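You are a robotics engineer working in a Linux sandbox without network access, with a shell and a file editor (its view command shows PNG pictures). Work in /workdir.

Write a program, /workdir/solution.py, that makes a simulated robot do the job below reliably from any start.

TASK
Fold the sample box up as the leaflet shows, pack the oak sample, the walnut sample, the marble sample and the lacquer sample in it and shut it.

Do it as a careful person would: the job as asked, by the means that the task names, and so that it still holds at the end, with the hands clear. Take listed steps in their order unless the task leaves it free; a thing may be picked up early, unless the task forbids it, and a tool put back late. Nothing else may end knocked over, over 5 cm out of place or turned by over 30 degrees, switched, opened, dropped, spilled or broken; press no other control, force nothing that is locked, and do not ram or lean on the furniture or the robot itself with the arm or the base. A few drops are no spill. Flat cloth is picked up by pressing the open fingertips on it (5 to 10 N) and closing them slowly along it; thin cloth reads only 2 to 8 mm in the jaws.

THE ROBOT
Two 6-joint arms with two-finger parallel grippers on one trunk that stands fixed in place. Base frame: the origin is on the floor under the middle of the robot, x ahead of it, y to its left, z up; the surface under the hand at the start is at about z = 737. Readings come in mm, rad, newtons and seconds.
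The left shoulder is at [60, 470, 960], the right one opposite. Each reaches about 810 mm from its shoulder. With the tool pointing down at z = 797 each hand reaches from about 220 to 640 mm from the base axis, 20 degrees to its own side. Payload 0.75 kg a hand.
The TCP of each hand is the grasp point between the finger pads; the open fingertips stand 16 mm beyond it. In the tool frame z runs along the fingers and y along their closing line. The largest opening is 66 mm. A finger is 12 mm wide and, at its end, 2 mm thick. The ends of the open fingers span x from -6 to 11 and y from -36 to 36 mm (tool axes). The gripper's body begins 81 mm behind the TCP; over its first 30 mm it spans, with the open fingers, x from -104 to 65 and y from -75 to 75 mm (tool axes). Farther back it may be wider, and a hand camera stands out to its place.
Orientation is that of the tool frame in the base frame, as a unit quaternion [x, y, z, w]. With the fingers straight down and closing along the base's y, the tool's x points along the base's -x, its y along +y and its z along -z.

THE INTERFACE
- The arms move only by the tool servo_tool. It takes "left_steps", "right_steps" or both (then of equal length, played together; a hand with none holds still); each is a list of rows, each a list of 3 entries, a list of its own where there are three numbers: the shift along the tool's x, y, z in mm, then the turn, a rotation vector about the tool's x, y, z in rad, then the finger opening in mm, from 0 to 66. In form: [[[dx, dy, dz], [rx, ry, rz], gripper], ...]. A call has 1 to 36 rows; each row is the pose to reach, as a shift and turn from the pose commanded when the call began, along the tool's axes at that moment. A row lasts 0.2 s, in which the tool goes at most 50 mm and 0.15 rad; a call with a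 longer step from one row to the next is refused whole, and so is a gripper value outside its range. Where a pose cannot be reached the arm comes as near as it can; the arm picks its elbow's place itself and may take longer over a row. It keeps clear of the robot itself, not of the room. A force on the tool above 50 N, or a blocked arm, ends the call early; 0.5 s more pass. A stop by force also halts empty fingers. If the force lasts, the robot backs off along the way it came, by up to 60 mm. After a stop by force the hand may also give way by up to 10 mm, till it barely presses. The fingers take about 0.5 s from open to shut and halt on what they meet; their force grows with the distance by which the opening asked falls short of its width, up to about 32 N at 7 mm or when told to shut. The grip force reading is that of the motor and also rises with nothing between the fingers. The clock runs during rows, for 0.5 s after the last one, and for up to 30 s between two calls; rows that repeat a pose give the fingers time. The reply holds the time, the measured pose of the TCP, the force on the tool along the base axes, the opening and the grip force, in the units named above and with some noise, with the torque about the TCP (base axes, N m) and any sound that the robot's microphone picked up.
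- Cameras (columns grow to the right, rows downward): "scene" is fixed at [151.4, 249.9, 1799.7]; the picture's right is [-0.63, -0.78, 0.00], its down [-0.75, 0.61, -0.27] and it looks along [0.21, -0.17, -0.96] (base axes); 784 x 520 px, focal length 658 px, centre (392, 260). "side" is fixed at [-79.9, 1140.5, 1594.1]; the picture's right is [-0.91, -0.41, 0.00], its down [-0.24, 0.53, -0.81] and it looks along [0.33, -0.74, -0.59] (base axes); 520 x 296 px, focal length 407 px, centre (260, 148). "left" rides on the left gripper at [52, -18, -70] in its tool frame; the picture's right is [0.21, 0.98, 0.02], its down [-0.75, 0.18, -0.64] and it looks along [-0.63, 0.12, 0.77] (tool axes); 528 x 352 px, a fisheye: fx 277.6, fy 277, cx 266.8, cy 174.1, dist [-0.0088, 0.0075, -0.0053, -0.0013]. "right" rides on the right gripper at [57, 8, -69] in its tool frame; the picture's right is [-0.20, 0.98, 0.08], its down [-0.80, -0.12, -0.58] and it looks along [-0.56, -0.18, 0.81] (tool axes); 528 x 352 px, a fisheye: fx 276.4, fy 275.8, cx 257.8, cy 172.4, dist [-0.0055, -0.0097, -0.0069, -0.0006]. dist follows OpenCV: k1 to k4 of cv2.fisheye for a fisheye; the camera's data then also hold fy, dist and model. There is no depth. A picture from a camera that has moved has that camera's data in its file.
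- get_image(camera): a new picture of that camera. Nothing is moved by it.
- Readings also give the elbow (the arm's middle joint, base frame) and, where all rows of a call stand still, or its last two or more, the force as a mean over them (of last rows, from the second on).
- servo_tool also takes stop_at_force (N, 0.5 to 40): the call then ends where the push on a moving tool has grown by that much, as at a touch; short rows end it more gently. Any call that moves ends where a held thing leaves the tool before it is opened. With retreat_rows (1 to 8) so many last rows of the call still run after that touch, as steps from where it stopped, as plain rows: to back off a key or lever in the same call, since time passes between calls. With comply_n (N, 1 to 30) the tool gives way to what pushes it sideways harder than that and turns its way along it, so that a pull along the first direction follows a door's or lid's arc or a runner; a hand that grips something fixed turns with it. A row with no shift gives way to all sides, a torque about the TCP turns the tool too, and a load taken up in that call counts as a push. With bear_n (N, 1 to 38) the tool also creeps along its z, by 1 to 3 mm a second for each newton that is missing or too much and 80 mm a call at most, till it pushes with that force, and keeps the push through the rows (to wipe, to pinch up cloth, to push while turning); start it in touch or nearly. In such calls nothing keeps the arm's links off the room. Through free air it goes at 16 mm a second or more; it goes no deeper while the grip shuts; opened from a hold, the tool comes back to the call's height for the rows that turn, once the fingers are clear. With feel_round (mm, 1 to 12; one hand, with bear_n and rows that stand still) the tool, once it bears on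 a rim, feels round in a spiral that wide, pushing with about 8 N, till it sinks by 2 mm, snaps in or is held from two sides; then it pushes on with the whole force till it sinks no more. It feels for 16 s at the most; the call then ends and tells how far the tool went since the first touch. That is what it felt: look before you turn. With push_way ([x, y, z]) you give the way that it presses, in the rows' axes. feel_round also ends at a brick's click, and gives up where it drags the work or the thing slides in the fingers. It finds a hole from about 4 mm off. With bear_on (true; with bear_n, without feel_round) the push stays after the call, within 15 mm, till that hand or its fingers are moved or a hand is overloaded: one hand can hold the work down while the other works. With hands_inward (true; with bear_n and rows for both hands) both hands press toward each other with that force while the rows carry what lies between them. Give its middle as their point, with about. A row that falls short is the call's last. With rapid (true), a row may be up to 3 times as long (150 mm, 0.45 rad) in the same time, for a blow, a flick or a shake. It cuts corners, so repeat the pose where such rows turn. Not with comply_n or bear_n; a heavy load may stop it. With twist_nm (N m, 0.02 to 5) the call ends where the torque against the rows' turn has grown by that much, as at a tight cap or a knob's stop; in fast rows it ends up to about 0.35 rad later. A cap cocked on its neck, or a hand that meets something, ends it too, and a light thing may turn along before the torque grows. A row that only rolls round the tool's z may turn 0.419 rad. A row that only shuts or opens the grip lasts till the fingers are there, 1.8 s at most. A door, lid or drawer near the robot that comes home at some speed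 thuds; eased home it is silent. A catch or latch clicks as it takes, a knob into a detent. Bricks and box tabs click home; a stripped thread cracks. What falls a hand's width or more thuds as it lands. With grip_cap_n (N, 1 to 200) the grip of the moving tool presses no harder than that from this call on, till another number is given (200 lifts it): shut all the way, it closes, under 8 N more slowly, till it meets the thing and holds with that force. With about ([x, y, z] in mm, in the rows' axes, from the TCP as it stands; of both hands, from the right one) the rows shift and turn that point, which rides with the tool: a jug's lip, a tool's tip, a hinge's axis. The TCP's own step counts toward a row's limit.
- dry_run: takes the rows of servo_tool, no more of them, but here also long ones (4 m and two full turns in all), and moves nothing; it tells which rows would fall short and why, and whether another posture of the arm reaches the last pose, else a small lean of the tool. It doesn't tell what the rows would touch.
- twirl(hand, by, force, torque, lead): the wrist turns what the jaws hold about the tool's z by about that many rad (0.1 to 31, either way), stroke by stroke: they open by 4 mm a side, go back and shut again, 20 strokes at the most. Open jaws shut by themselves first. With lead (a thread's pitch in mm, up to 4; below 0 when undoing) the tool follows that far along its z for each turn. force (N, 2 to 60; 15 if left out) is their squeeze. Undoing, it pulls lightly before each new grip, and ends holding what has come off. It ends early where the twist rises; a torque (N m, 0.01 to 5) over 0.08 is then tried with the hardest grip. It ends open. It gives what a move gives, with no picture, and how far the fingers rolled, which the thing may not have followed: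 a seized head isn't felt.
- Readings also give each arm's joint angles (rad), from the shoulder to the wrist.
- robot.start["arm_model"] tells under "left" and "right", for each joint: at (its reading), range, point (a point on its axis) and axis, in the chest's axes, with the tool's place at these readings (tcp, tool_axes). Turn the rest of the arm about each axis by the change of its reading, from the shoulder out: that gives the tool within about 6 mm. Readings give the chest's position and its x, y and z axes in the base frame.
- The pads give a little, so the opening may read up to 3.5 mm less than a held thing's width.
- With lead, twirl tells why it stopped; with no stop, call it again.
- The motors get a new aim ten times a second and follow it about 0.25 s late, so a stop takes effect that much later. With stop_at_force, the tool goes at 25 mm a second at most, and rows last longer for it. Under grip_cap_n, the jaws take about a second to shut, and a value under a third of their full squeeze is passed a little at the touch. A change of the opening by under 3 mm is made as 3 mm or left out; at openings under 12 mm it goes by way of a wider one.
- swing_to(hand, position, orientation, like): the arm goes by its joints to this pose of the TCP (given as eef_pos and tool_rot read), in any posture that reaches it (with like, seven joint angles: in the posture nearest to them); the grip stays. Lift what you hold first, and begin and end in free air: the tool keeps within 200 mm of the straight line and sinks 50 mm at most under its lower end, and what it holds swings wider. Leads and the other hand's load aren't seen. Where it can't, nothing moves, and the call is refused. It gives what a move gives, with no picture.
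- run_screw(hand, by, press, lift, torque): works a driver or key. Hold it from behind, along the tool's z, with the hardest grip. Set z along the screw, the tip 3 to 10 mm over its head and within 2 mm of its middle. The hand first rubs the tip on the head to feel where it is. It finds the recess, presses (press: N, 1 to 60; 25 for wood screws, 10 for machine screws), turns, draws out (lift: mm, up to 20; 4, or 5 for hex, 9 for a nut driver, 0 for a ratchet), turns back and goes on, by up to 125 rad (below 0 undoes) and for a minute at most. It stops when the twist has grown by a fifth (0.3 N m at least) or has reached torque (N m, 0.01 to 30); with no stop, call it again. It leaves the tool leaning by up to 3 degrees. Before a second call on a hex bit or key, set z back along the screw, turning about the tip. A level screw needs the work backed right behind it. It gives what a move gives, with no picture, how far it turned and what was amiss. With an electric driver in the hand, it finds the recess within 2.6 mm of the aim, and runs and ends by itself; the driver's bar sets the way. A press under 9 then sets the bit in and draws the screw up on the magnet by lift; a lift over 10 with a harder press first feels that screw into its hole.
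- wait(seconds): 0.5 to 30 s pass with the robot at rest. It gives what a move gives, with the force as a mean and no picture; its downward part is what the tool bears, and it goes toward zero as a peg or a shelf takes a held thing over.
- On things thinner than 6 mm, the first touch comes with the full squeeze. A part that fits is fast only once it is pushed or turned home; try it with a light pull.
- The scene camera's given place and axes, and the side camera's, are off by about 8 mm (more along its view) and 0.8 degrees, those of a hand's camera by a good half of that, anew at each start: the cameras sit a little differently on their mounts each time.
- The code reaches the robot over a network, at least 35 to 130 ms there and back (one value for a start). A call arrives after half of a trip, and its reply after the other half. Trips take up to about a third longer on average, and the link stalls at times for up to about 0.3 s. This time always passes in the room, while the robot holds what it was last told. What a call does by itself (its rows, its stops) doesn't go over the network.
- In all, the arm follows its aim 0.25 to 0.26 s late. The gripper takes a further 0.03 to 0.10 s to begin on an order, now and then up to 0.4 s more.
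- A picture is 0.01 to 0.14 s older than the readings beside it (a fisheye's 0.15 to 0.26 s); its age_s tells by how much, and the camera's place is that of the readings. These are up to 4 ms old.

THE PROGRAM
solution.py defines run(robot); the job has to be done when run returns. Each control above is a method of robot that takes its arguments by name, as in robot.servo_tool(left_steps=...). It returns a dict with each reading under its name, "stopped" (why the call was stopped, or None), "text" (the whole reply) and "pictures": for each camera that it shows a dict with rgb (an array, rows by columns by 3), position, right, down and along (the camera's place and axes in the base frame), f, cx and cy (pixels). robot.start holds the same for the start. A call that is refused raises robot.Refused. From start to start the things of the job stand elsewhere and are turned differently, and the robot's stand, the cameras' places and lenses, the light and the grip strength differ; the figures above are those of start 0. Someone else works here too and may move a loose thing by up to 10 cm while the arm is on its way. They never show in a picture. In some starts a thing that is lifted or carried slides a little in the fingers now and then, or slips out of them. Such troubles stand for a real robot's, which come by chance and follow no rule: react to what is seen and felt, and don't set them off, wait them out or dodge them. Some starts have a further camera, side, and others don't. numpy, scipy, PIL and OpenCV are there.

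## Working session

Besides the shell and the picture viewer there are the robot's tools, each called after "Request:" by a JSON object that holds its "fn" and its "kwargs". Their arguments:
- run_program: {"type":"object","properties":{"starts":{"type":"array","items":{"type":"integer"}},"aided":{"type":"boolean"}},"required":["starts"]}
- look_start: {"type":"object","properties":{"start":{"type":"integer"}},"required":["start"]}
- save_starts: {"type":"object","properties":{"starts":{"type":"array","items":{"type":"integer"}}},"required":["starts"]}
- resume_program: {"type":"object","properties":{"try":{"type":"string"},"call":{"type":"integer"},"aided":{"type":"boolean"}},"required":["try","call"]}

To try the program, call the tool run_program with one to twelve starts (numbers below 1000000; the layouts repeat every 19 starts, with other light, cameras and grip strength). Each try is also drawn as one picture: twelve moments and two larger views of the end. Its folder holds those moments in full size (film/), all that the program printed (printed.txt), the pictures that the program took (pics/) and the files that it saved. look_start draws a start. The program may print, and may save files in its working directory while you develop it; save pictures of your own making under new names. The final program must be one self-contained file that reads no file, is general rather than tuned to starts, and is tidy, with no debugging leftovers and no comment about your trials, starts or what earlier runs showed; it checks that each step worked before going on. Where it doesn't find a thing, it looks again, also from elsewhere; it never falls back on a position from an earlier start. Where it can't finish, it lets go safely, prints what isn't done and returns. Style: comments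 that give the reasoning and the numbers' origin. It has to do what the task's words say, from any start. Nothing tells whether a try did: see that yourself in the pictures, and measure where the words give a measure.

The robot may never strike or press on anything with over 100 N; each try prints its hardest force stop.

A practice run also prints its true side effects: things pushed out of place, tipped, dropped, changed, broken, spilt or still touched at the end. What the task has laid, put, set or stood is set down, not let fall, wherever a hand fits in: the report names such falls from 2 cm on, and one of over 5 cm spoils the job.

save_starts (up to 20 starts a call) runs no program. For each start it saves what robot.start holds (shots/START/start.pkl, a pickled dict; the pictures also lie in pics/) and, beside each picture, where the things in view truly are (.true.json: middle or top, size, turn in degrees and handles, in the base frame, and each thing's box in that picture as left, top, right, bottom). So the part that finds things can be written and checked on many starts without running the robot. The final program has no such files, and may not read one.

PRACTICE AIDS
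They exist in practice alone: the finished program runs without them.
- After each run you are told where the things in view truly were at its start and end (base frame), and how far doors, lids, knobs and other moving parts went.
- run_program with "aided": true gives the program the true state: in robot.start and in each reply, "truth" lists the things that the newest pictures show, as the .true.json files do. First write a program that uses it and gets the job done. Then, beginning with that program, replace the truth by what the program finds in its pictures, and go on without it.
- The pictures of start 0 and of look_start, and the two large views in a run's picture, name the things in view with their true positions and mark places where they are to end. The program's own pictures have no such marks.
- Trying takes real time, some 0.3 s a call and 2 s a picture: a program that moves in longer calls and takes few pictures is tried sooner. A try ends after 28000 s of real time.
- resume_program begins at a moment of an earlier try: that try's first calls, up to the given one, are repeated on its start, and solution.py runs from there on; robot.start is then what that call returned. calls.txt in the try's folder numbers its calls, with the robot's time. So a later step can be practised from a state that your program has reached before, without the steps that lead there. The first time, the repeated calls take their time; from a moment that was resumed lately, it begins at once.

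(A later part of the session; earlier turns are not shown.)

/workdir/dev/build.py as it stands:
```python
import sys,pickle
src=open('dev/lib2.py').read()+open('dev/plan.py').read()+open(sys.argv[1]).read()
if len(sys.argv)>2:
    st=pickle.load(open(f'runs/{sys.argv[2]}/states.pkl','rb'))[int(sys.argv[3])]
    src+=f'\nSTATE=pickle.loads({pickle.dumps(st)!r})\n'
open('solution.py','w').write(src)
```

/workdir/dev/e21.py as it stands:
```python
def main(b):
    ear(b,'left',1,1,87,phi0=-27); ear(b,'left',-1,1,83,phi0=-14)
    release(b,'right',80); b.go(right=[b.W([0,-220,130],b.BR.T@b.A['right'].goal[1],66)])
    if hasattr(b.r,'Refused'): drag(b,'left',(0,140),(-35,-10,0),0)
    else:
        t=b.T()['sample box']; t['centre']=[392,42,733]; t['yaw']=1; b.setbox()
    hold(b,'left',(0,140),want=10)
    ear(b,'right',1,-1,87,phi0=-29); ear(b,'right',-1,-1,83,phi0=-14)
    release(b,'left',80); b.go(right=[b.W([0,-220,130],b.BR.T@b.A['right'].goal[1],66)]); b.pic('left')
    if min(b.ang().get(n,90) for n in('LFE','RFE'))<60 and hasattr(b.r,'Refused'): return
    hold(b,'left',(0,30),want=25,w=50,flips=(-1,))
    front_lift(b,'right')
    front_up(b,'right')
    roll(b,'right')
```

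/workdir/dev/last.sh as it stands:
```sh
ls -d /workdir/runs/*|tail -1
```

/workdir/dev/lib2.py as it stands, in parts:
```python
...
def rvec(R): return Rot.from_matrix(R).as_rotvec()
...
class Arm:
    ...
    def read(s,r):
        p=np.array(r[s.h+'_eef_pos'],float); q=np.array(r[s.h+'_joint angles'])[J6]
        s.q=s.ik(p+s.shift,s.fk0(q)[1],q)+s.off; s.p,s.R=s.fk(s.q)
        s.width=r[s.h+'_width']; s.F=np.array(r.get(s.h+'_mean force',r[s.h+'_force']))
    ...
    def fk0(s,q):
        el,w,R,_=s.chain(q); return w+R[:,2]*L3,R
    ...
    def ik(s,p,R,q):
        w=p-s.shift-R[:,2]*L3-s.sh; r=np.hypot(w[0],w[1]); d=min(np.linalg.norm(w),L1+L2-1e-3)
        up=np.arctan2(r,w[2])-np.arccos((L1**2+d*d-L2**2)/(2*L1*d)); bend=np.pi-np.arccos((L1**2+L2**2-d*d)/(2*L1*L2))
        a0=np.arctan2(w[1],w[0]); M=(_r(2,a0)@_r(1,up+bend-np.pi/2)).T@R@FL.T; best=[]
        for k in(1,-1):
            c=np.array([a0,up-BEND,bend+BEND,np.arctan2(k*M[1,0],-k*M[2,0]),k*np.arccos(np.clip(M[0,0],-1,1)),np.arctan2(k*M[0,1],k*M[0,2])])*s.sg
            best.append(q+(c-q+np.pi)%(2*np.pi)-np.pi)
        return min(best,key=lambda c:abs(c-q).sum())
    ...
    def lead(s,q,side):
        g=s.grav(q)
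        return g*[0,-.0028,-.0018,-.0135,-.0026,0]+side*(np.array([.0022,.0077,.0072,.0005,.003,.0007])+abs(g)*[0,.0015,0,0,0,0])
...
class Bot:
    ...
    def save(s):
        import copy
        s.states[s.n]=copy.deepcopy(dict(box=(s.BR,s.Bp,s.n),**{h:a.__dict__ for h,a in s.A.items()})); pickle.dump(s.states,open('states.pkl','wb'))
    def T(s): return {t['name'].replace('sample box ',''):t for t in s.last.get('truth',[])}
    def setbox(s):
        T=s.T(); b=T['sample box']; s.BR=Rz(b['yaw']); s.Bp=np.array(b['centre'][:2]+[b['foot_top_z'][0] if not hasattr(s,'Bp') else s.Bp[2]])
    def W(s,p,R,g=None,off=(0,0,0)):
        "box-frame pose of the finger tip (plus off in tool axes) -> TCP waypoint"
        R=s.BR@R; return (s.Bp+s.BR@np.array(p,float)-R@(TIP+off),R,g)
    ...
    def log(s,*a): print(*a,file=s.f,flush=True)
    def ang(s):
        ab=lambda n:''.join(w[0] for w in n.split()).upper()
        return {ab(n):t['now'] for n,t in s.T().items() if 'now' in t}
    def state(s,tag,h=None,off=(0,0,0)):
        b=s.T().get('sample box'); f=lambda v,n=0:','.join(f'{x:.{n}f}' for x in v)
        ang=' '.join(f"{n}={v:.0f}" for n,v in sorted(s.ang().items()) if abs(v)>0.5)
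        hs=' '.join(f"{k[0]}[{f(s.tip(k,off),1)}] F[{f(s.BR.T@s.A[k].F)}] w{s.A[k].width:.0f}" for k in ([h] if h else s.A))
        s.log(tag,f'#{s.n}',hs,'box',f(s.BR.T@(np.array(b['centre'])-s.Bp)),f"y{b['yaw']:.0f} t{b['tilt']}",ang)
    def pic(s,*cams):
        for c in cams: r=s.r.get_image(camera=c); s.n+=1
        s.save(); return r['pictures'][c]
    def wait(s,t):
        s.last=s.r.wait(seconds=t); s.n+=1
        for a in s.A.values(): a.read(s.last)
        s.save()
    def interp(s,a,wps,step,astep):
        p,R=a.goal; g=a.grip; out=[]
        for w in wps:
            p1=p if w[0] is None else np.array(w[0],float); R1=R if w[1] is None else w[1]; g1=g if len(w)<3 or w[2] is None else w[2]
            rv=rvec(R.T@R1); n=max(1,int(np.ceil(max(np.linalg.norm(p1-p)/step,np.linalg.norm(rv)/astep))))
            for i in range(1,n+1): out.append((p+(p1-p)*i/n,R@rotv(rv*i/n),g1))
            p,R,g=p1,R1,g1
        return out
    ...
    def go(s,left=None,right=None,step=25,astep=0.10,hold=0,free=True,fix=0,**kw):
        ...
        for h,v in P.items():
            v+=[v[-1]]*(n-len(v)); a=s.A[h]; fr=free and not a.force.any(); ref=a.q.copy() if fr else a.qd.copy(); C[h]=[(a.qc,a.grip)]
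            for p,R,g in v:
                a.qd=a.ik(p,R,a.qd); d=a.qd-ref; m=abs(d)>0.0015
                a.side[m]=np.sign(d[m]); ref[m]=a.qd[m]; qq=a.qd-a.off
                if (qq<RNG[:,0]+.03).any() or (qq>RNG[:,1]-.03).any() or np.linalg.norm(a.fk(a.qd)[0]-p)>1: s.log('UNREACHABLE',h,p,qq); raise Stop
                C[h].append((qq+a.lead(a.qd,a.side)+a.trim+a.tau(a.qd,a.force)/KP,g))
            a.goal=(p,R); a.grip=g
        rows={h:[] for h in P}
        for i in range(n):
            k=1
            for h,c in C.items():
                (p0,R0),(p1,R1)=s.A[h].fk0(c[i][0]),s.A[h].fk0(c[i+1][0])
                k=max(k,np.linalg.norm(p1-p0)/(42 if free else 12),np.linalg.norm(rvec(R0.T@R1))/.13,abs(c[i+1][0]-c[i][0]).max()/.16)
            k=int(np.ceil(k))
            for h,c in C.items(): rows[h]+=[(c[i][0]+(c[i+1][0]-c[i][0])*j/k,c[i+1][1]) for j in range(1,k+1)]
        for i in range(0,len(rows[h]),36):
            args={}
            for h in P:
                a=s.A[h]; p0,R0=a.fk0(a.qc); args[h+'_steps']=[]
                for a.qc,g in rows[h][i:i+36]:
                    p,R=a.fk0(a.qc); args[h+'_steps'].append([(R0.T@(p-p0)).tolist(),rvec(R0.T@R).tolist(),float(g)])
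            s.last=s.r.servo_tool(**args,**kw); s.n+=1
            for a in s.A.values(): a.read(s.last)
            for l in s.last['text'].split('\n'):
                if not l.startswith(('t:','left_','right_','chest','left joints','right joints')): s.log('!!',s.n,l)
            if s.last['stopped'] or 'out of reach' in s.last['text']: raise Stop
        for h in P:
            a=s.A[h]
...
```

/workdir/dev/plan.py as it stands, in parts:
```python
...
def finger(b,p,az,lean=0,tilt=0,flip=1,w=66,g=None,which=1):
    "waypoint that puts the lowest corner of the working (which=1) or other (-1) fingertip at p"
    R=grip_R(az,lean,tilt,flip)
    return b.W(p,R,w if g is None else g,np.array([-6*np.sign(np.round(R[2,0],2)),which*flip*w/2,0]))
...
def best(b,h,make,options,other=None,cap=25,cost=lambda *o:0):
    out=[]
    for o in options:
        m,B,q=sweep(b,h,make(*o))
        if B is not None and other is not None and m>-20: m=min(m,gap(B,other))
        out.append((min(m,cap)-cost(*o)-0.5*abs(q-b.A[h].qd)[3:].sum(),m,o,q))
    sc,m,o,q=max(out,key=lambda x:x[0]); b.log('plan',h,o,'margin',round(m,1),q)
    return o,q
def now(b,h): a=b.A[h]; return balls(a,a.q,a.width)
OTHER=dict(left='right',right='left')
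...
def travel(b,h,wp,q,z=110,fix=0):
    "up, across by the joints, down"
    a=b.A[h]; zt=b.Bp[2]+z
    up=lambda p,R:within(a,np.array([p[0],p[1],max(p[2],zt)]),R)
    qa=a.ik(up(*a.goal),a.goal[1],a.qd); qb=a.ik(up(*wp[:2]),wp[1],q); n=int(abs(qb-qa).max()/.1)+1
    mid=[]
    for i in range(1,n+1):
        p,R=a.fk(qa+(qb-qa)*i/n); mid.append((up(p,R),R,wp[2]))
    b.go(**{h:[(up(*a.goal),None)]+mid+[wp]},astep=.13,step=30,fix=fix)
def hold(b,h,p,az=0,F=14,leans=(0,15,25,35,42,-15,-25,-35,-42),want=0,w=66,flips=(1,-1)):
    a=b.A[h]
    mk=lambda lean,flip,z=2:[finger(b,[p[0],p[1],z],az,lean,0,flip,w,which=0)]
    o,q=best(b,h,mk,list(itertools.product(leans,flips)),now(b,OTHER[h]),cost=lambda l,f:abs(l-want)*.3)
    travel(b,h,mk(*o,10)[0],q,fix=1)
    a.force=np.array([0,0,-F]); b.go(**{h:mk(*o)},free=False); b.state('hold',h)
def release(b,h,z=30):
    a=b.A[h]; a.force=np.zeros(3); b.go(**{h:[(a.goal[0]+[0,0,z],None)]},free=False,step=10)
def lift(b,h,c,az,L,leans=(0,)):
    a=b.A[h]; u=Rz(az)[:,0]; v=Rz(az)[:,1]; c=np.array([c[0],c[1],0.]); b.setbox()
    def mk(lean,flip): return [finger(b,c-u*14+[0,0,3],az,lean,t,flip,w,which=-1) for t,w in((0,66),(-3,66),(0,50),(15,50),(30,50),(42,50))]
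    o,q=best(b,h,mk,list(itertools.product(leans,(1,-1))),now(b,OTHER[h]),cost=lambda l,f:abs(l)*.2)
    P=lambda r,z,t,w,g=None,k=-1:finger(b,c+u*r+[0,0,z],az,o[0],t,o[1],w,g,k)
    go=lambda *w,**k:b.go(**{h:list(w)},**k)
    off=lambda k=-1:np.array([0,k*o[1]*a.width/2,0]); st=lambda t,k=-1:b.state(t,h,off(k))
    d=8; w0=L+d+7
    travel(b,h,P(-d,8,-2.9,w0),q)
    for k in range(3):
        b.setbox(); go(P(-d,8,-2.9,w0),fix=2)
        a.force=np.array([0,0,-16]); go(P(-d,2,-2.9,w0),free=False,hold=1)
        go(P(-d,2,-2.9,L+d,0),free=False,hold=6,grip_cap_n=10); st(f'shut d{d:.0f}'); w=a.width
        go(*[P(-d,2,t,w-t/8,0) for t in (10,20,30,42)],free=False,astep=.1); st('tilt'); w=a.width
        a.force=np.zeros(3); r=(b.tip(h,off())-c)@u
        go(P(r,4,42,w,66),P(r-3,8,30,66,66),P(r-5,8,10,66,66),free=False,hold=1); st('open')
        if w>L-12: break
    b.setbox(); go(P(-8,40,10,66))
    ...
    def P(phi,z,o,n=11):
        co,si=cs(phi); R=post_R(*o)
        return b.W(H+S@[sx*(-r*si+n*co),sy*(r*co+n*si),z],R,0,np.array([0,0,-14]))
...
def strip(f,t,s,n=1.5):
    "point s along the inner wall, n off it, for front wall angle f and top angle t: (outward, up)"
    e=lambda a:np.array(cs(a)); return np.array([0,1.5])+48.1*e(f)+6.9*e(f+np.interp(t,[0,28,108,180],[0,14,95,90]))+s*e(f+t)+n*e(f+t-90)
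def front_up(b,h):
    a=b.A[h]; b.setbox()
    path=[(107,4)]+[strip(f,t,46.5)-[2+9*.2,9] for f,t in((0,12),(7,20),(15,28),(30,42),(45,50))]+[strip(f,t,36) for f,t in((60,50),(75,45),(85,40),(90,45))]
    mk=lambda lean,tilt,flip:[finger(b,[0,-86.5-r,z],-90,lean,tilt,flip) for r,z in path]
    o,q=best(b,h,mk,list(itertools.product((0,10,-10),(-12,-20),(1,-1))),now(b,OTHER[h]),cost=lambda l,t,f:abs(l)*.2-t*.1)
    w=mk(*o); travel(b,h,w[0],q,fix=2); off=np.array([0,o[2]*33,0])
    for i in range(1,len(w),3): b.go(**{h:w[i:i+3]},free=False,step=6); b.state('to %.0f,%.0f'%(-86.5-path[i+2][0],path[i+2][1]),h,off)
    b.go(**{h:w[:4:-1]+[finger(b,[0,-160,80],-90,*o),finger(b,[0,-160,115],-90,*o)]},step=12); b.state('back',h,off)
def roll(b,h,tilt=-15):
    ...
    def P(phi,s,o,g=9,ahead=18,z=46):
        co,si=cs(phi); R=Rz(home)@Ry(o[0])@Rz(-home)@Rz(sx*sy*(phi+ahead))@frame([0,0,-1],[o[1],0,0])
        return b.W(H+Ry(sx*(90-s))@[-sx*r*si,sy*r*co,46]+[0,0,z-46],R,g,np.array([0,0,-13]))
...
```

Request:
{"fn": "run_program", "kwargs": {"starts": [4], "aided": true}}

```text
start 4: the program ran to its end; ended at 43 s after 21 calls; force stops 0; side effects: none; picture: runs/031_start4/film.png
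truly, at the start (base frame, mm): sample box middle [411.0, 119.0, 733.0], turned 6.0 degrees; oak sample middle [558.0, -128.0, 740.0], turned 19.0 degrees; sample box inside top [411.0, 120.0, 734.0], turned 6.0 degrees; walnut sample middle [422.0, -217.0, 740.0], turned -43.0 degrees; marble sample middle [517.0, -280.0, 740.0], turned -156.0 degrees; lacquer sample middle [331.0, -157.0, 740.0], turned 121.0 degrees; sample box left front ear middle [309.0, -6.0, 733.0], turned to -0.0 degrees (shut 90.0, open 0.0); sample box left side middle [296.0, 105.0, 733.0], turned to 0.0 degrees (shut 90.0, open 0.0); sample box front wall middle [424.0, 8.0, 733.0], turned to -0.0 degrees (shut 90.0, open 0.0); sample box wall top middle [427.0, -19.0, 733.0], turned to -0.0 degrees (shut 90.0, open 0.0); sample box inner wall middle [430.0, -45.0, 733.0], turned to 0.0 degrees (shut 90.0, open 0.0); sample box left back ear middle [284.0, 215.0, 733.0], turned to 0.0 degrees (shut 90.0, open 0.0); sample box back wall middle [399.0, 229.0, 733.0], turned to -0.0 degrees (shut 90.0, open 0.0); sample box right front ear middle [539.0, 20.0, 733.0], turned to -0.0 degrees (shut 90.0, open 0.0); sample box right side middle [526.0, 132.0, 733.0], turned to 0.0 degrees (shut 90.0, open 0.0); sample box left lid wing middle [281.0, 325.0, 733.0], turned to 0.0 degrees (shut 90.0, open 0.0)
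truly, at the end (base frame, mm): sample box middle [411.0, 119.0, 733.0], turned 6.0 degrees; oak sample middle [558.0, -128.0, 740.0], turned 19.0 degrees; sample box inside top [411.0, 120.0, 734.0], turned 6.0 degrees; walnut sample middle [422.0, -217.0, 740.0], turned -43.0 degrees; marble sample middle [517.0, -280.0, 740.0], turned -156.0 degrees; lacquer sample middle [331.0, -157.0, 740.0], turned 121.0 degrees; sample box front wall middle [424.0, 8.0, 733.0], turned to -0.0 degrees (shut 90.0, open 0.0); sample box back wall middle [399.0, 229.0, 733.0], turned to -0.0 degrees (shut 90.0, open 0.0); sample box right side middle [526.0, 132.0, 733.0], turned to 0.0 degrees (shut 90.0, open 0.0); sample box left side middle [296.0, 105.0, 733.0], turned to 0.0 degrees (shut 90.0, open 0.0); sample box wall top middle [427.0, -19.0, 733.0], turned to -0.0 degrees (shut 90.0, open 0.0); sample box right front ear middle [539.0, 20.0, 733.0], turned to -0.0 degrees (shut 90.0, open 0.0); sample box left front ear middle [309.0, -6.0, 733.0], turned to -0.0 degrees (shut 90.0, open 0.0); sample box right back ear middle [513.0, 241.0, 733.0], turned to 0.0 degrees (shut 90.0, open 0.0); sample box left back ear middle [284.0, 215.0, 733.0], turned to 0.0 degrees (shut 90.0, open 0.0); sample box inner wall middle [430.0, -45.0, 733.0], turned to 0.0 degrees (shut 90.0, open 0.0)
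truly, parts that move: sample box left front ear turns from 90 (shut) to 0 (open) degrees: -0 at the start, -0 to -0 on the way, -0 at the end; sample box left side turns from 90 (shut) to 0 (open) degrees: 0 at the start, 0 to 0 on the way, 0 at the end; sample box front wall turns from 90 (shut) to 0 (open) degrees: -0 at the start, -0 to -0 on the way, -0 at the end; sample box wall top turns from 90 (shut) to 0 (open) degrees: -0 at the start, -0 to -0 on the way, -0 at the end; sample box inner wall turns from 90 (shut) to 0 (open) degrees: 0 at the start, 0 to 0 on the way, 0 at the end; sample box left back ear turns from 90 (shut) to 0 (open) degrees: 0 at the start, 0 to 0 on the way, 0 at the end; sample box back wall turns from 90 (shut) to 0 (open) degrees: -0 at the start, -0 to -0 on the way, -0 at the end; sample box right front ear turns from 90 (shut) to 0 (open) degrees: -0 at the start, -0 to -0 on the way, -0 at the end
```

```bash
cd /workdir; cat $(dev/last.sh)/log.txt | grep -v -E "^(right_[^e]|chest|right_el)"
```

```text
start [-0.2 -0.2 -2.8] [  0.897  12.032 -11.504   0.297  13.302  -0.754]
start [ 0.   0.6 -2.5] [ 2.582  5.423  0.389 -9.909 -3.003  9.267]
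start [-0.   0.6 -2.2] [ 4.534  6.361  0.727 -9.989 -3.083  0.072]
start [-1.5  3.5 -2.1] [ -3.784  -6.485  19.415   0.971 -10.417  -2.27 ]
start [ 1.  -0.8 -2.8] [ 2.477  9.11  -3.735 -4.885 -1.57   4.555]
start [-1.3  0.4 -1.8] [ 1.568  3.908 -0.663  0.089  5.441 -1.441]
t: 14.9
left_eef_pos: [408.8, 142.1, 882.0]
left_tool_rot: [-0.047, 0.995, 0.003, 0.088]
left_force: [8.7, -8.4, -2.5]
left_wrist_torque: [-0.13, -0.18, -0.03]
left_width: 66.0
left_grip_force: 0.0
left_joint angles: [0.812, 0.449, 0.0, 1.555, -0.159, 1.033, 0.979]
left_elbow: [187.0, 337.1, 1204.8]
right_eef_pos: [358.1, -214.7, 1055.6]
[411.145 142.446 903.24 ] [-0.048  0.994 -0.012  0.099]
swing [ 1.4 -0.6  1. ] [ -1.36    4.666 -11.863   1.076  10.153  -3.731]
swing [ 0.1 -0.4  2. ] [ 1.022 -2.727 -2.806 -0.899  5.341  4.706]
swing [ 0.7 -0.5 -0.1] [ -1.11    2.464  -2.535   2.985   0.129 -12.694]
swing [-0.8 -0.3  1. ] [-0.252 -4.967  4.907  4.562 -3.436 -4.85 ]
swing [-0.3 -2.  -1.3] [ 6.571  5.342 -3.394 -4.902 -0.14   9.646]
swing [-0.9  1.5  0.5] [-2.654 -8.345 12.304  5.03  -8.163 -5.688]
t: 28.4
left_eef_pos: [407.9, 119.7, 867.1]
left_tool_rot: [-0.049, 0.995, -0.005, 0.09]
left_force: [-4.3, 6.8, -1.4]
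left_wrist_torque: [-0.18, -0.08, -0.02]
left_width: 66.0
left_grip_force: 0.2
left_joint angles: [0.843, 0.51, 0.0, 1.508, -0.157, 1.009, 1.018]
left_elbow: [192.0, 322.2, 1192.9]
right_eef_pos: [358.1, -214.7, 1055.6]
left joints allow a turn about the tool's z of: [4.014, -1.92]
stopped in row 2 (left hand): the force on the tool changed by as much as was asked; the commanded pose now lies on the row's line, as far along as the tool got
[407.9, 119.7, 867.2] [358.1, -214.7, 1055.6]
stop [ 2.6 -3.6  5.9] [  0.429  -3.614 -14.264   1.505   2.623  -6.511]
stop [ 2.3 -4.5  7.1] [  1.814 -18.592   5.082  16.04  -16.693  -4.444]
stop [ 2.9 -2.9  0.3] [ -2.606  -3.786   1.756  14.884 -19.965 -23.822]
stop [ 4.6 -4.3 12.5] [ -2.176 -19.271  -8.539   4.52   -7.644  -8.677]
stop [ 1.7 -1.8  7.6] [  0.122 -19.53    2.41    2.17  -15.066   1.181]
stop [ 2.6 -2.9 13. ] [ -0.204 -22.457  -6.387   0.41    0.521  -5.807]
```

```bash
cd /workdir; python - <<'E'
s=open('dev/lib2.py').read()
i=s.index("        rows={h:[] for h in P}\n"); j=s.index("        for h in P:\n            a=s.A[h]\n            if free and")
s=s[:i]+'''        todo=[{h:c[i] for h,c in C.items()} for i in range(1,n+1)]
        while todo:
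            rows=[]; prev={h:s.A[h].qc for h in P}
            for t in todo:
                k=1
                for h in P:
                    (p0,R0),(p1,R1)=s.A[h].fk0(prev[h]),s.A[h].fk0(t[h][0])
                    k=max(k,np.linalg.norm(p1-p0)/(42 if free else 12),np.linalg.norm(rvec(R0.T@R1))/.13,abs(t[h][0]-prev[h]).max()/.16)
                k=int(np.ceil(k-1e-3))
                rows+=[{h:(prev[h]+(t[h][0]-prev[h])*j/k,t[h][1]) for h in P} for j in range(1,k+1)]; prev={h:t[h][0] for h in P}
            args={}
            for h in P:
                a=s.A[h]; p0,R0=a.fk0(a.qc); args[h+'_steps']=[]
                for t in rows[:36]:
                    a.qc,g=t[h]; p,R=a.fk0(a.qc); args[h+'_steps'].append([(R0.T@(p-p0)).tolist(),rvec(R0.T@R).tolist(),float(g)])
            s.last=s.r.servo_tool(**args,**kw); s.n+=1; todo=rows[36:]
            for a in s.A.values(): a.read(s.last)
            for l in s.last['text'].split('\\n'):
                if not l.startswith(('t:','left_','right_','chest','left joints','right joints')): s.log('!!',s.n,l)
            if 'held thing left' in s.last['text']:
                import re
                todo=rows[int(re.search(r'in row (\\d+)',s.last['text']).group(1))-1:] if 'in row' in s.last['text'] else rows[-1:]
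                for h in P: a=s.A[h]; a.qc=a.q-a.off; a.sync=False
            elif s.last['stopped'] or 'out of reach' in s.last['text']: raise Stop
'''+s[j:]
s=s.replace("    force=np.zeros(3)\n","    force=np.zeros(3); sync=False\n")
s=s.replace("    def interp(s,a","""    def resync(s,h):
        a=s.A[h]
        if a.sync: return
        e=a.p-a.goal[0]; a.trim[:]=0; a.qc=a.qd-a.off+a.lead(a.qd,a.side); p,R=a.fk0(a.qc)
        s.last=dict(s.last,**s.r.swing_to(hand=h,position=p.tolist(),orientation=Rot.from_matrix(R).as_quat().tolist(),like=np.insert(a.qc,2,0).tolist())); s.n+=1
        a.read(s.last); a.sync=True; s.log('sync',h,e,a.p-a.goal[0]); s.save()
    def interp(s,a""")
open('dev/lib2.py','w').write(s)
s=open('dev/plan.py').read()
s=s.replace("    qa=a.ik(up(*a.goal)","    if not a.sync and hasattr(b.r,'Refused'): b.go(**{h:[(up(*a.goal),None)]}); b.resync(h)\n    qa=a.ik(up(*a.goal)")
open('dev/plan.py','w').write(s)
E
python dev/build.py dev/e21.py 029_start4 87
```

```text
(no output)
```

Request:
{"fn": "resume_program", "kwargs": {"try": "029_start4", "call": 87, "aided": true}}

```text
start 4: the program ran to its end; ended at 499 s after 89 calls; force stops 0; side effects: sample box is still touched; picture: runs/032_start4/film.png
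truly, at the start (base frame, mm): sample box middle [411.0, 119.0, 733.0], turned 6.0 degrees; oak sample middle [558.0, -128.0, 740.0], turned 19.0 degrees; sample box inside top [411.0, 120.0, 734.0], turned 6.0 degrees; walnut sample middle [422.0, -217.0, 740.0], turned -43.0 degrees; marble sample middle [517.0, -280.0, 740.0], turned -156.0 degrees; lacquer sample middle [331.0, -157.0, 740.0], turned 121.0 degrees; sample box left front ear middle [309.0, -6.0, 733.0], turned to -0.0 degrees (shut 90.0, open 0.0); sample box left side middle [296.0, 105.0, 733.0], turned to 0.0 degrees (shut 90.0, open 0.0); sample box front wall middle [424.0, 8.0, 733.0], turned to -0.0 degrees (shut 90.0, open 0.0); sample box wall top middle [427.0, -19.0, 733.0], turned to -0.0 degrees (shut 90.0, open 0.0); sample box inner wall middle [430.0, -45.0, 733.0], turned to 0.0 degrees (shut 90.0, open 0.0); sample box left back ear middle [284.0, 215.0, 733.0], turned to 0.0 degrees (shut 90.0, open 0.0); sample box back wall middle [399.0, 229.0, 733.0], turned to -0.0 degrees (shut 90.0, open 0.0); sample box right front ear middle [539.0, 20.0, 733.0], turned to -0.0 degrees (shut 90.0, open 0.0); sample box right side middle [526.0, 132.0, 733.0], turned to 0.0 degrees (shut 90.0, open 0.0); sample box left lid wing middle [281.0, 325.0, 733.0], turned to 0.0 degrees (shut 90.0, open 0.0)
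truly, at the end (base frame, mm): sample box middle [402.0, 28.0, 733.0], turned -3.0 degrees; oak sample middle [598.0, -196.0, 740.0], turned 20.0 degrees; sample box inside top [402.0, 30.0, 734.0], turned -3.0 degrees; walnut sample middle [422.0, -217.0, 740.0], turned -43.0 degrees; marble sample middle [517.0, -280.0, 740.0], turned -156.0 degrees; lacquer sample middle [327.0, -249.0, 740.0], turned 121.0 degrees; sample box back wall middle [408.0, 139.0, 733.0], turned to 0.0 degrees (shut 90.0, open 0.0); sample box left back ear middle [337.0, 121.0, 761.0], turned to 76.7 degrees (shut 90.0, open 0.0); sample box right back ear middle [477.0, 112.0, 761.0], turned to 79.7 degrees (shut 90.0, open 0.0); sample box right front ear middle [464.0, -60.0, 761.0], turned to 87.2 degrees (shut 90.0, open 0.0); sample box left side middle [306.0, 34.0, 756.0], turned to 79.8 degrees (shut 90.0, open 0.0); sample box left front ear middle [330.0, -55.0, 761.0], turned to 82.1 degrees (shut 90.0, open 0.0); sample box right side middle [498.0, 23.0, 756.0], turned to 79.7 degrees (shut 90.0, open 0.0); sample box front wall middle [396.0, -82.0, 733.0], turned to 0.0 degrees (shut 90.0, open 0.0); sample box wall top middle [394.0, -110.0, 733.0], turned to -0.0 degrees (shut 90.0, open 0.0); sample box inner wall middle [393.0, -137.0, 733.0], turned to -0.0 degrees (shut 90.0, open 0.0)
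truly, parts that move: sample box left front ear turns from 90 (shut) to 0 (open) degrees: -0 at the start, -14.9 to 138.1 on the way, 82.1 at the end; sample box left side turns from 90 (shut) to 0 (open) degrees: 0 at the start, 0 to 83.7 on the way, 79.8 at the end; sample box front wall turns from 90 (shut) to 0 (open) degrees: -0 at the start, -0 to 0.4 on the way, 0 at the end; sample box wall top turns from 90 (shut) to 0 (open) degrees: -0 at the start, -0 to -0 on the way, -0 at the end; sample box inner wall turns from 90 (shut) to 0 (open) degrees: 0 at the start, 0 to 0 on the way, -0 at the end; sample box left back ear turns from 90 (shut) to 0 (open) degrees: 0 at the start, -13.6 to 129.5 on the way, 76.7 at the end; sample box back wall turns from 90 (shut) to 0 (open) degrees: -0 at the start, -0.4 to 1.7 on the way, 0 at the end; sample box right front ear turns from 90 (shut) to 0 (open) degrees: -0 at the start, -29.3 to 146.3 on the way, 87.2 at the end
```

```bash
cd /workdir; grep -v ^plan $(dev/last.sh)/log.txt | sed -E 's/ F\[[^]]*\]//; s/ t0 / /'
```

```text
sync left [-2.609 -0.557 -2.529] [-2.407 -0.852 -1.129]
in #92 l[110.8,115.8,33.8] w8 box 0,0,2 y2 LFE=-14 LS=83 RBE=-27 RFE=-29 RS=88
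start #93 l[100.3,122.9,31.2] w10 box 1,-1,2 y2 LFE=-14 LS=83 RBE=-1 RFE=-29 RS=80
!! 94 stopped in row 8 (left hand): the held thing left the tool; the commanded pose is now the measured one
ear #95 l[76.4,55.3,50.0] w8 box 1,-0,2 y1 LFE=-14 LS=83 RBE=134 RFE=-29 RS=81
free #97 l[63.2,86.2,88.6] w26 box 3,-1,2 y1 LFE=-14 LS=83 RBE=80 RFE=-29 RS=81
sync left [1.224 0.361 9.192] [-1.362  1.749 -2.157]
in #102 l[-105.7,116.2,32.9] w9 box 0,0,2 y1 LBE=-14 LFE=-14 LS=83 RFE=-29 RS=81
start #103 l[-101.3,117.0,33.4] w9 box -9,-2,2 y1 LBE=12 LFE=-14 LS=77 RFE=-29 RS=81
ear #104 l[-73.6,57.2,36.5] w9 box -10,-8,2 y-4 LBE=129 LFE=-14 LS=82 RBE=80 RFE=-29 RS=81
free #106 l[-62.9,88.7,75.5] w25 box -11,-8,2 y-4 LBE=77 LFE=-14 LS=82 RBE=80 RFE=-29 RS=81
hold #111 l[-1.9,141.1,2.3] w65 box 1,0,2 y-5 LBE=77 LS=82 RBE=80 RS=81
dragged #113 l[-35.5,125.0,71.5] w66 box -22,-11,2 y-3 LBE=77 LS=82 RBE=80 RFE=-29 RS=81
hold #116 l[-0.2,133.0,2.8] w65 box 0,0,2 y-3 LBE=77 LS=82 RBE=80 RS=81
sync right [ 3.682  3.941 20.991] [0.397 0.915 1.244]
in #122 r[111.3,-112.7,34.0] w8 box 0,0,2 y-3 LBE=77 RBE=80 RFE=-24 RS=81
start #123 r[105.9,-118.2,36.7] w10 box 0,0,2 y-3 LBE=77 RBE=80 RFE=11 RS=64
!! 124 stopped in row 7 (right hand): the held thing left the tool; the commanded pose is now the measured one
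ear #125 r[79.3,-53.5,48.2] w8 box 0,0,8 y-3 t3 BW=2 L=1 LBE=77 RBE=80 RFE=146 RS=83
free #127 r[65.7,-82.9,88.3] w25 box 0,0,2 y-3 LBE=77 RBE=80 RFE=87 RS=80
sync right [0.57  0.907 6.675] [-1.015 -0.431 -0.551]
in #132 r[-105.8,-116.3,32.4] w8 box 0,0,2 y-3 LBE=77 LFE=-15 LS=81 RBE=80
start #133 r[-97.6,-117.7,35.0] w10 box -1,-1,2 y-3 LBE=77 LFE=16 LS=67 RBE=80
!! 134 stopped in row 6 (right hand): the held thing left the tool; the commanded pose is now the measured one
ear #135 r[-72.1,-53.5,46.6] w8 box -1,-1,7 y-3 t3 BW=2 L=1 LBE=77 LFE=138 LS=84 RBE=80
free #137 r[-59.2,-84.9,88.6] w25 box 0,-1,2 y-3 LBE=77 LFE=82 LS=80 RBE=80
hold #143 l[-2.5,26.4,3.0] w50 box 0,-1,2 y-3 LBE=77 LFE=82 LS=80 RBE=80 RFE=87 RS=80
sync right [-0.573 -0.014  1.934] [-0.389 -0.31  -0.672]
down #149 r[-1.0,-195.4,0.4] w40 box 0,0,2 y-3 LBE=77 LFE=82 LS=80 RBE=80 RFE=87 RS=80
edge #150 r[-1.0,-193.9,0.6] w42 box -1,-0,2 y-3 LBE=77 LFE=82 LS=80 RBE=80 RFE=87 RS=80
up #151 r[-0.0,-154.5,65.4] w40 box 0,0,2 y-3 LBE=77 LFE=82 LS=80 RBE=80 RFE=87 RS=80
back #152 r[1.1,-200.4,60.4] w40 box 0,0,2 y-3 LBE=77 LFE=82 LS=80 RBE=80 RFE=87 RS=80
to -170,39 #155 r[2.2,-169.1,38.3] w66 box 0,0,2 y-3 LBE=77 LFE=82 LS=80 RBE=80 RFE=87 RS=80
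to -99,84 #156 r[-0.3,-98.1,85.3] w66 box 0,0,2 y-3 LBE=77 LFE=82 LS=80 RBE=80 RFE=87 RS=80
to -59,82 #157 r[2.1,-57.8,81.8] w66 box 0,0,2 y-3 LBE=77 LFE=82 LS=80 RBE=80 RFE=87 RS=80
back #158 r[1.3,-160.6,115.7] w66 box 0,0,2 y-3 LBE=77 LFE=82 LS=80 RBE=80 RFE=87 RS=80
to -144,67,50 #161 r[0.5,-144.6,66.5] w50 box 0,0,2 y-3 LBE=77 LFE=82 LS=80 RBE=80 RFE=87 RS=80
to -119,81,50 #162 r[-0.1,-118.5,80.3] w50 box 0,0,2 y-3 LBE=77 LFE=82 LS=80 RBE=80 RFE=87 RS=80
to -86,83,50 #163 r[-0.3,-85.7,82.9] w50 box 0,0,2 y-3 LBE=77 LFE=82 LS=80 RBE=80 RFE=87 RS=80
to -58,70,50 #164 r[0.2,-57.3,68.8] w50 box 0,0,2 y-3 LBE=77 LFE=82 LS=80 RBE=80 RFE=87 RS=80
to -48,53,50 #165 r[0.9,-48.3,51.7] w50 box 0,0,2 y-3 LBE=77 LFE=82 LS=80 RBE=80 RFE=87 RS=80
to -50,43,40 #167 r[0.2,-50.4,42.9] w40 box 0,0,2 y-3 LBE=77 LFE=82 LS=80 RBE=80 RFE=87 RS=80
to -53,35,37 #168 r[-0.0,-53.3,35.3] w37 box 0,0,2 y-3 LBE=77 LFE=82 LS=80 RBE=80 RFE=87 RS=80
to -57,29,32 #170 r[-0.0,-57.4,29.0] w33 box 0,0,2 y-3 LBE=77 LFE=82 LS=80 RBE=80 RFE=87 RS=80
to -63,24,26 #171 r[-0.6,-63.2,23.9] w26 box 0,0,2 y-3 LBE=77 LFE=82 LS=80 RBE=80 RFE=87 RS=80
to -70,21,19 #172 r[-0.4,-70.8,20.2] w19 box 0,0,2 y-3 LBE=77 LFE=82 LS=80 RBE=80 RFE=87 RS=80
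pinch #173 r[1.5,-83.6,20.9] w0 box 0,0,2 y-3 LBE=77 LFE=82 LS=80 RBE=80 RFE=87 RS=80
open #174 r[0.6,-64.5,21.1] w40 box 0,0,2 y-3 LBE=77 LFE=82 LS=80 RBE=80 RFE=87 RS=80
up #175 r[1.8,-62.0,89.1] w40 box 0,0,2 y-3 LBE=77 LFE=82 LS=80 RBE=80 RFE=87 RS=80
```

```bash
cd /workdir; cat >> dev/plan.py <<'E'
def front_lift(b,h,tilt=-20):
    a=b.A[h]; b.setbox()
    path=[(108,8),(106,-1),(92,0),(92,6)]+[strip(f,t,46.5,0)-[7,1] for f,t in((5,5),(12,15),(20,25),(25,30))]
    mk=lambda lean,flip:[finger(b,[0,-86.5-r,z],-90,lean,tilt,flip,40) for r,z in path]
    o,q=best(b,h,mk,list(itertools.product((0,10,-10),(1,-1))),now(b,OTHER[h]),cost=lambda l,f:abs(l)*.5)
    w=mk(*o); travel(b,h,w[0],q,fix=2); st=lambda t:b.state(t,h,np.array([0,o[1]*a.width/2,0]))
    a.force=np.array([0,0,-6.]); b.go(**{h:w[1:2]},free=False); st('down')
    a.force=b.BR@np.array([0,5,-2.]); b.go(**{h:w[2:3]},free=False,step=4); st('edge')
    a.force=b.BR@np.array([0,4,0.]); b.go(**{h:w[3:5]},free=False,step=4); st('up')
    a.force=b.BR@np.array([0,2,0.]); b.go(**{h:w[5:]},free=False,step=8); st('up')
    a.force=np.zeros(3); b.go(**{h:[finger(b,[0,-200,60],-90,o[0],tilt,o[1],40)]}); st('back')
E
cat > dev/e23.py <<'E'
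def main(b):
    front_lift(b,'right')
    b.pic('left'); b.state('pic')
    front_up(b,'right')
    roll(b,'right')
E
sed -i 's/for c in cams: r=s.r.get_image(camera=c); s.n+=1/for c in cams: s.last=r=s.r.get_image(camera=c); s.n+=1/' dev/lib2.py
python dev/build.py dev/e23.py 032_start4 143
```

```text
(no output)
```

Request:
{"fn": "resume_program", "kwargs": {"try": "032_start4", "call": 143, "aided": true}}

```text
start 4: the program ran to its end; ended at 498 s after 33 calls; force stops 0; side effects: sample box is still touched; picture: runs/033_start4/film.png
truly, at the start (base frame, mm): sample box middle [411.0, 119.0, 733.0], turned 6.0 degrees; oak sample middle [558.0, -128.0, 740.0], turned 19.0 degrees; sample box inside top [411.0, 120.0, 734.0], turned 6.0 degrees; walnut sample middle [422.0, -217.0, 740.0], turned -43.0 degrees; marble sample middle [517.0, -280.0, 740.0], turned -156.0 degrees; lacquer sample middle [331.0, -157.0, 740.0], turned 121.0 degrees; sample box left front ear middle [309.0, -6.0, 733.0], turned to -0.0 degrees (shut 90.0, open 0.0); sample box left side middle [296.0, 105.0, 733.0], turned to 0.0 degrees (shut 90.0, open 0.0); sample box front wall middle [424.0, 8.0, 733.0], turned to -0.0 degrees (shut 90.0, open 0.0); sample box wall top middle [427.0, -19.0, 733.0], turned to -0.0 degrees (shut 90.0, open 0.0); sample box inner wall middle [430.0, -45.0, 733.0], turned to 0.0 degrees (shut 90.0, open 0.0); sample box left back ear middle [284.0, 215.0, 733.0], turned to 0.0 degrees (shut 90.0, open 0.0); sample box back wall middle [399.0, 229.0, 733.0], turned to -0.0 degrees (shut 90.0, open 0.0); sample box right front ear middle [539.0, 20.0, 733.0], turned to -0.0 degrees (shut 90.0, open 0.0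); sample box right side middle [526.0, 132.0, 733.0], turned to 0.0 degrees (shut 90.0, open 0.0); sample box left lid wing middle [281.0, 325.0, 733.0], turned to 0.0 degrees (shut 90.0, open 0.0)
truly, at the end (base frame, mm): sample box middle [404.0, 38.0, 733.0], turned -4.0 degrees; oak sample middle [598.0, -196.0, 740.0], turned 20.0 degrees; sample box inside top [404.0, 40.0, 734.0], turned -4.0 degrees; walnut sample middle [422.0, -217.0, 740.0], turned -43.0 degrees; marble sample middle [517.0, -280.0, 740.0], turned -156.0 degrees; lacquer sample middle [327.0, -249.0, 740.0], turned 121.0 degrees; sample box back wall middle [412.0, 149.0, 733.0], turned to 0.0 degrees (shut 90.0, open 0.0); sample box left back ear middle [341.0, 133.0, 761.0], turned to 76.6 degrees (shut 90.0, open 0.0); sample box left side middle [308.0, 45.0, 756.0], turned to 79.8 degrees (shut 90.0, open 0.0); sample box right back ear middle [480.0, 121.0, 761.0], turned to 79.6 degrees (shut 90.0, open 0.0); sample box right front ear middle [464.0, -51.0, 761.0], turned to 87.1 degrees (shut 90.0, open 0.0); sample box right side middle [499.0, 31.0, 756.0], turned to 79.7 degrees (shut 90.0, open 0.0); sample box left front ear middle [330.0, -44.0, 761.0], turned to 82.0 degrees (shut 90.0, open 0.0); sample box front wall middle [396.0, -72.0, 733.0], turned to 0.0 degrees (shut 90.0, open 0.0); sample box wall top middle [394.0, -99.0, 733.0], turned to 0.9 degrees (shut 90.0, open 0.0); sample box inner wall middle [392.0, -126.0, 734.0], turned to 1.1 degrees (shut 90.0, open 0.0)
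truly, parts that move: sample box left front ear turns from 90 (shut) to 0 (open) degrees: -0 at the start, -14.9 to 138.1 on the way, 82 at the end; sample box left side turns from 90 (shut) to 0 (open) degrees: 0 at the start, 0 to 83.7 on the way, 79.8 at the end; sample box front wall turns from 90 (shut) to 0 (open) degrees: -0 at the start, -0 to 5.4 on the way, 0 at the end; sample box wall top turns from 90 (shut) to 0 (open) degrees: -0 at the start, -0 to 2.5 on the way, 0.9 at the end; sample box inner wall turns from 90 (shut) to 0 (open) degrees: 0 at the start, 0 to 2 on the way, 1.1 at the end; sample box left back ear turns from 90 (shut) to 0 (open) degrees: 0 at the start, -13.6 to 129.5 on the way, 76.6 at the end; sample box back wall turns from 90 (shut) to 0 (open) degrees: -0 at the start, -0.4 to 1.7 on the way, 0 at the end; sample box right front ear turns from 90 (shut) to 0 (open) degrees: -0 at the start, -29.3 to 146.3 on the way, 87.1 at the end
```

```bash
cd /workdir; grep -v ^plan $(dev/last.sh)/log.txt | sed -E 's/ F\[[^]]*\]//; s/ t0 / /; s/ [LR]BE=[0-9-]*//g'
```

```text
sync right [-0.573 -0.115  1.834] [ 0.103 -0.198 -0.467]
down #147 r[-1.0,-196.2,0.2] w40 box -1,-0,2 y-3 LFE=82 LS=80 RFE=87 RS=80
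edge #148 r[-0.2,-187.4,0.4] w42 box 0,0,2 y-3 LFE=82 LS=80 RFE=87 RS=80
up #149 r[-0.9,-177.6,13.7] w40 box 2,9,2 y-4 FW=5 IW=2 LFE=82 LS=80 RFE=87 RS=80 WT=2
up #150 r[-0.9,-152.1,64.1] w40 box 2,9,2 y-4 IW=1 LFE=82 LS=80 RFE=87 RS=80 WT=1
back #151 r[0.0,-198.5,60.1] w40 box 2,9,2 y-4 IW=1 LFE=82 LS=80 RFE=87 RS=80 WT=1
pic #152 l[-1.1,28.2,3.0] w50 r[0.0,-179.7,66.8] F[9,7,-4] w40 box 2,9,2 y-4 IW=1 LFE=82 LS=80 RFE=87 RS=80 WT=1
to -170,39 #155 r[0.5,-169.9,38.5] w66 box -0,2,2 y-4 IW=1 LFE=82 LS=80 RFE=87 RS=80 WT=1
to -99,84 #156 r[1.2,-98.5,84.6] w66 box -0,2,2 y-4 IW=1 LFE=82 LS=80 RFE=87 RS=80 WT=1
to -59,82 #157 r[-0.3,-57.8,83.0] w66 box -0,2,2 y-4 IW=1 LFE=82 LS=80 RFE=87 RS=80 WT=1
back #158 r[1.4,-160.3,115.4] w66 box -0,2,2 y-4 IW=1 LFE=82 LS=80 RFE=87 RS=80 WT=1
to -144,67,50 #161 r[1.0,-143.6,66.6] w50 box 0,-1,2 y-4 IW=1 LFE=82 LS=80 RFE=87 RS=80 WT=1
to -119,81,50 #162 r[0.1,-119.1,80.7] w50 box 0,-1,2 y-4 IW=1 LFE=82 LS=80 RFE=87 RS=80 WT=1
to -86,83,50 #163 r[0.8,-86.4,82.6] w50 box 0,-1,2 y-4 IW=1 LFE=82 LS=80 RFE=87 RS=80 WT=1
to -58,70,50 #164 r[-0.5,-58.6,69.6] w50 box 0,-1,2 y-4 IW=1 LFE=82 LS=80 RFE=87 RS=80 WT=1
to -48,53,50 #165 r[-0.1,-48.7,53.0] w50 box 0,-1,2 y-4 IW=1 LFE=82 LS=80 RFE=87 RS=80 WT=1
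to -50,43,40 #167 r[0.9,-51.1,44.0] w40 box 0,-1,2 y-4 IW=1 LFE=82 LS=80 RFE=87 RS=80 WT=1
to -53,35,37 #168 r[0.8,-53.4,35.9] w37 box 0,-1,2 y-4 IW=1 LFE=82 LS=80 RFE=87 RS=80 WT=1
to -57,29,32 #170 r[-0.0,-57.6,28.8] w33 box 0,-1,2 y-4 IW=1 LFE=82 LS=80 RFE=87 RS=80 WT=1
to -63,24,26 #171 r[0.0,-64.0,23.6] w26 box 0,-1,2 y-4 IW=1 LFE=82 LS=80 RFE=87 RS=80 WT=1
to -70,21,19 #172 r[-0.0,-70.9,21.1] w19 box 0,-1,2 y-4 IW=1 LFE=82 LS=80 RFE=87 RS=80 WT=1
pinch #173 r[0.4,-84.5,21.2] w0 box 0,-1,2 y-4 IW=1 LFE=82 LS=80 RFE=87 RS=80 WT=1
open #174 r[0.4,-64.5,21.2] w40 box 0,-1,2 y-4 IW=1 LFE=82 LS=80 RFE=87 RS=80 WT=1
up #175 r[0.7,-63.5,89.3] w40 box 0,-1,2 y-4 IW=1 LFE=82 LS=80 RFE=87 RS=80 WT=1
```

```bash
cd /workdir; python - <<'E'
s=open('dev/plan.py').read()
s=s.replace("def lift(b,h,c,az,L,leans=(0,)):","def lift(b,h,c,az,L,leans=(0,),T=42,d=8):").replace("(30,50),(42,50))","(28,50),(T,50))").replace("for t in (10,20,30,42)]","for t in (10,20,28,T)]").replace("d=8; w0=L+d+7","w0=min(66,L+d+7)")
open('dev/plan.py','w').write(s)
E
cat > dev/e23.py <<'E'
def main(b):
    release(b,'left',80); b.go(left=[b.W([0,200,130],b.BR.T@b.A['left'].goal[1],66)])
    lift(b,'right',(0,-141.5),-90,46.5,T=34,d=12)
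    if hasattr(b.r,'Refused') and b.ang()['WT']+b.ang()['IW']<8: return
    hold(b,'left',(0,30),want=25,w=50,flips=(-1,),F=18)
    b.pic('left'); b.state('pic')
    front_up(b,'right')
    roll(b,'right')
E
python dev/off.py 4 dev/e23.py 032_start4 143;python dev/build.py dev/e23.py 032_start4 143
```

```text
plan right (0, -1) margin -99 [0.862 1.026 0.936 0.    1.18  0.757]
UNREACHABLE right [425.346 -17.493 748.265] [ 0.894  1.209  0.568 -0.014  1.447  0.795]Traceback (most recent call last):
  File "/workdir/dev/off.py", line 25, in <module>
    dry(int(sys.argv[1]),'/workdir/'+sys.argv[2],pickle.load(open(f'/workdir/runs/{sys.argv[3]}/states.pkl','rb'))[int(sys.argv[4])] if len(sys.argv)>3 else None)
    ~~~^^^^^^^^^^^^^^^^^^^^^^^^^^^^^^^^^^^^^^^^^^^^^^^^^^^^^^^^^^^^^^^^^^^^^^^^^^^^^^^^^^^^^^^^^^^^^^^^^^^^^^^^^^^^^^^^^^^^^^^^^^^^^^^^^^^^^^^^^^^^^^^^^^^^^^^^^^^
  File "/workdir/dev/off.py", line 23, in dry
    g=dict(globals()); exec(open(src).read(),g); g['main'](b); print('calls',b.n)
                                                 ~~~~~~~~~^^^
  File "<string>", line 3, in main
  File "<string>", line 76, in lift
  File "<string>", line 68, in <lambda>
  File "<string>", line 141, in go
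Stop
```

Request:
{"fn": "resume_program", "kwargs": {"try": "032_start4", "call": 143, "aided": true}}

```text
start 4: the program ran to its end; ended at 466 s after 10 calls; force stops 0; side effects: sample box front is still touched; sample box inner is still touched; picture: runs/034_start4/film.png
truly, at the start (base frame, mm): sample box middle [411.0, 119.0, 733.0], turned 6.0 degrees; oak sample middle [558.0, -128.0, 740.0], turned 19.0 degrees; sample box inside top [411.0, 120.0, 734.0], turned 6.0 degrees; walnut sample middle [422.0, -217.0, 740.0], turned -43.0 degrees; marble sample middle [517.0, -280.0, 740.0], turned -156.0 degrees; lacquer sample middle [331.0, -157.0, 740.0], turned 121.0 degrees; sample box left front ear middle [309.0, -6.0, 733.0], turned to -0.0 degrees (shut 90.0, open 0.0); sample box left side middle [296.0, 105.0, 733.0], turned to 0.0 degrees (shut 90.0, open 0.0); sample box front wall middle [424.0, 8.0, 733.0], turned to -0.0 degrees (shut 90.0, open 0.0); sample box wall top middle [427.0, -19.0, 733.0], turned to -0.0 degrees (shut 90.0, open 0.0); sample box inner wall middle [430.0, -45.0, 733.0], turned to 0.0 degrees (shut 90.0, open 0.0); sample box left back ear middle [284.0, 215.0, 733.0], turned to 0.0 degrees (shut 90.0, open 0.0); sample box back wall middle [399.0, 229.0, 733.0], turned to -0.0 degrees (shut 90.0, open 0.0); sample box right front ear middle [539.0, 20.0, 733.0], turned to -0.0 degrees (shut 90.0, open 0.0); sample box right side middle [526.0, 132.0, 733.0], turned to 0.0 degrees (shut 90.0, open 0.0); sample box left lid wing middle [281.0, 325.0, 733.0], turned to 0.0 degrees (shut 90.0, open 0.0)
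truly, at the end (base frame, mm): sample box middle [403.0, 30.0, 733.0], turned -3.0 degrees; oak sample middle [598.0, -196.0, 740.0], turned 20.0 degrees; sample box inside top [403.0, 32.0, 734.0], turned -3.0 degrees; walnut sample middle [422.0, -217.0, 740.0], turned -43.0 degrees; marble sample middle [517.0, -280.0, 740.0], turned -156.0 degrees; lacquer sample middle [327.0, -249.0, 740.0], turned 121.0 degrees; sample box inner wall middle [395.0, -128.0, 751.0], turned to 24.0 degrees (shut 90.0, open 0.0); sample box wall top middle [396.0, -108.0, 734.0], turned to 18.1 degrees (shut 90.0, open 0.0); sample box front wall middle [398.0, -80.0, 733.0], turned to -0.1 degrees (shut 90.0, open 0.0); sample box left front ear middle [332.0, -53.0, 761.0], turned to 82.1 degrees (shut 90.0, open 0.0); sample box right front ear middle [466.0, -58.0, 761.0], turned to 87.2 degrees (shut 90.0, open 0.0); sample box lid middle [415.0, 246.0, 733.0], turned to 0.0 degrees (shut 90.0, open 0.0); sample box left side middle [308.0, 35.0, 756.0], turned to 79.8 degrees (shut 90.0, open 0.0); sample box right side middle [499.0, 25.0, 756.0], turned to 79.7 degrees (shut 90.0, open 0.0); sample box back wall middle [409.0, 141.0, 733.0], turned to -0.0 degrees (shut 90.0, open 0.0); sample box left back ear middle [338.0, 123.0, 761.0], turned to 76.7 degrees (shut 90.0, open 0.0)
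truly, parts that move: sample box left front ear turns from 90 (shut) to 0 (open) degrees: -0 at the start, -0 to 82.1 on the way, 82.1 at the end; sample box left side turns from 90 (shut) to 0 (open) degrees: 0 at the start, 0 to 79.8 on the way, 79.8 at the end; sample box front wall turns from 90 (shut) to 0 (open) degrees: -0 at the start, -0.1 to 0.3 on the way, -0.1 at the end; sample box wall top turns from 90 (shut) to 0 (open) degrees: -0 at the start, -0 to 18.1 on the way, 18.1 at the end; sample box inner wall turns from 90 (shut) to 0 (open) degrees: 0 at the start, -0.1 to 24 on the way, 24 at the end; sample box left back ear turns from 90 (shut) to 0 (open) degrees: 0 at the start, 0 to 76.7 on the way, 76.7 at the end; sample box back wall turns from 90 (shut) to 0 (open) degrees: -0 at the start, -0 to -0 on the way, -0 at the end; sample box right front ear turns from 90 (shut) to 0 (open) degrees: -0 at the start, -0 to 87.3 on the way, 87.2 at the end
```

```bash
cd /workdir; grep -v ^plan $(dev/last.sh)/log.txt | sed -E 's/ F\[[^]]*\]//; s/ t0 / /; s/ [LR]BE=[0-9-]*//g'
```

```text
sync right [-0.384 -0.206  1.337] [-0.394  0.003  0.537]
shut d12 #152 r[0.9,-133.1,2.4] w55 box 1,-1,2 y-3 LFE=82 RFE=87
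tilt #153 r[2.9,-129.5,3.3] w53 box 2,2,2 y-3 IW=24 LFE=82 LS=80 RFE=87 RS=80 WT=18
UNREACHABLE right [ 393.668 -111.9    762.566] [ 0.934  1.211  0.658 -0.293  1.851  0.987]
```

```bash
cd /workdir; python - <<'E'
s=open('dev/plan.py').read()
s=s.replace("go(P(r,4,42,w,66),P(r-3,8,30,66,66)","go(P(r,4,T,w,66),P(r-3,8,T-12,66,66)").replace("st('tilt'); w=a.width","b.wait(6); st('tilt'); w=a.width")
open('dev/plan.py','w').write(s)
E
python dev/off.py 4 dev/e23.py 032_start4 143 2>&1 | tail -8;python dev/build.py dev/e23.py 032_start4 143
```

```text
  File "/workdir/dev/off.py", line 23, in dry
    g=dict(globals()); exec(open(src).read(),g); g['main'](b); print('calls',b.n)
                                                 ~~~~~~~~~^^^
  File "<string>", line 3, in main
  File "<string>", line 76, in lift
  File "<string>", line 68, in <lambda>
  File "<string>", line 141, in go
Stop
```

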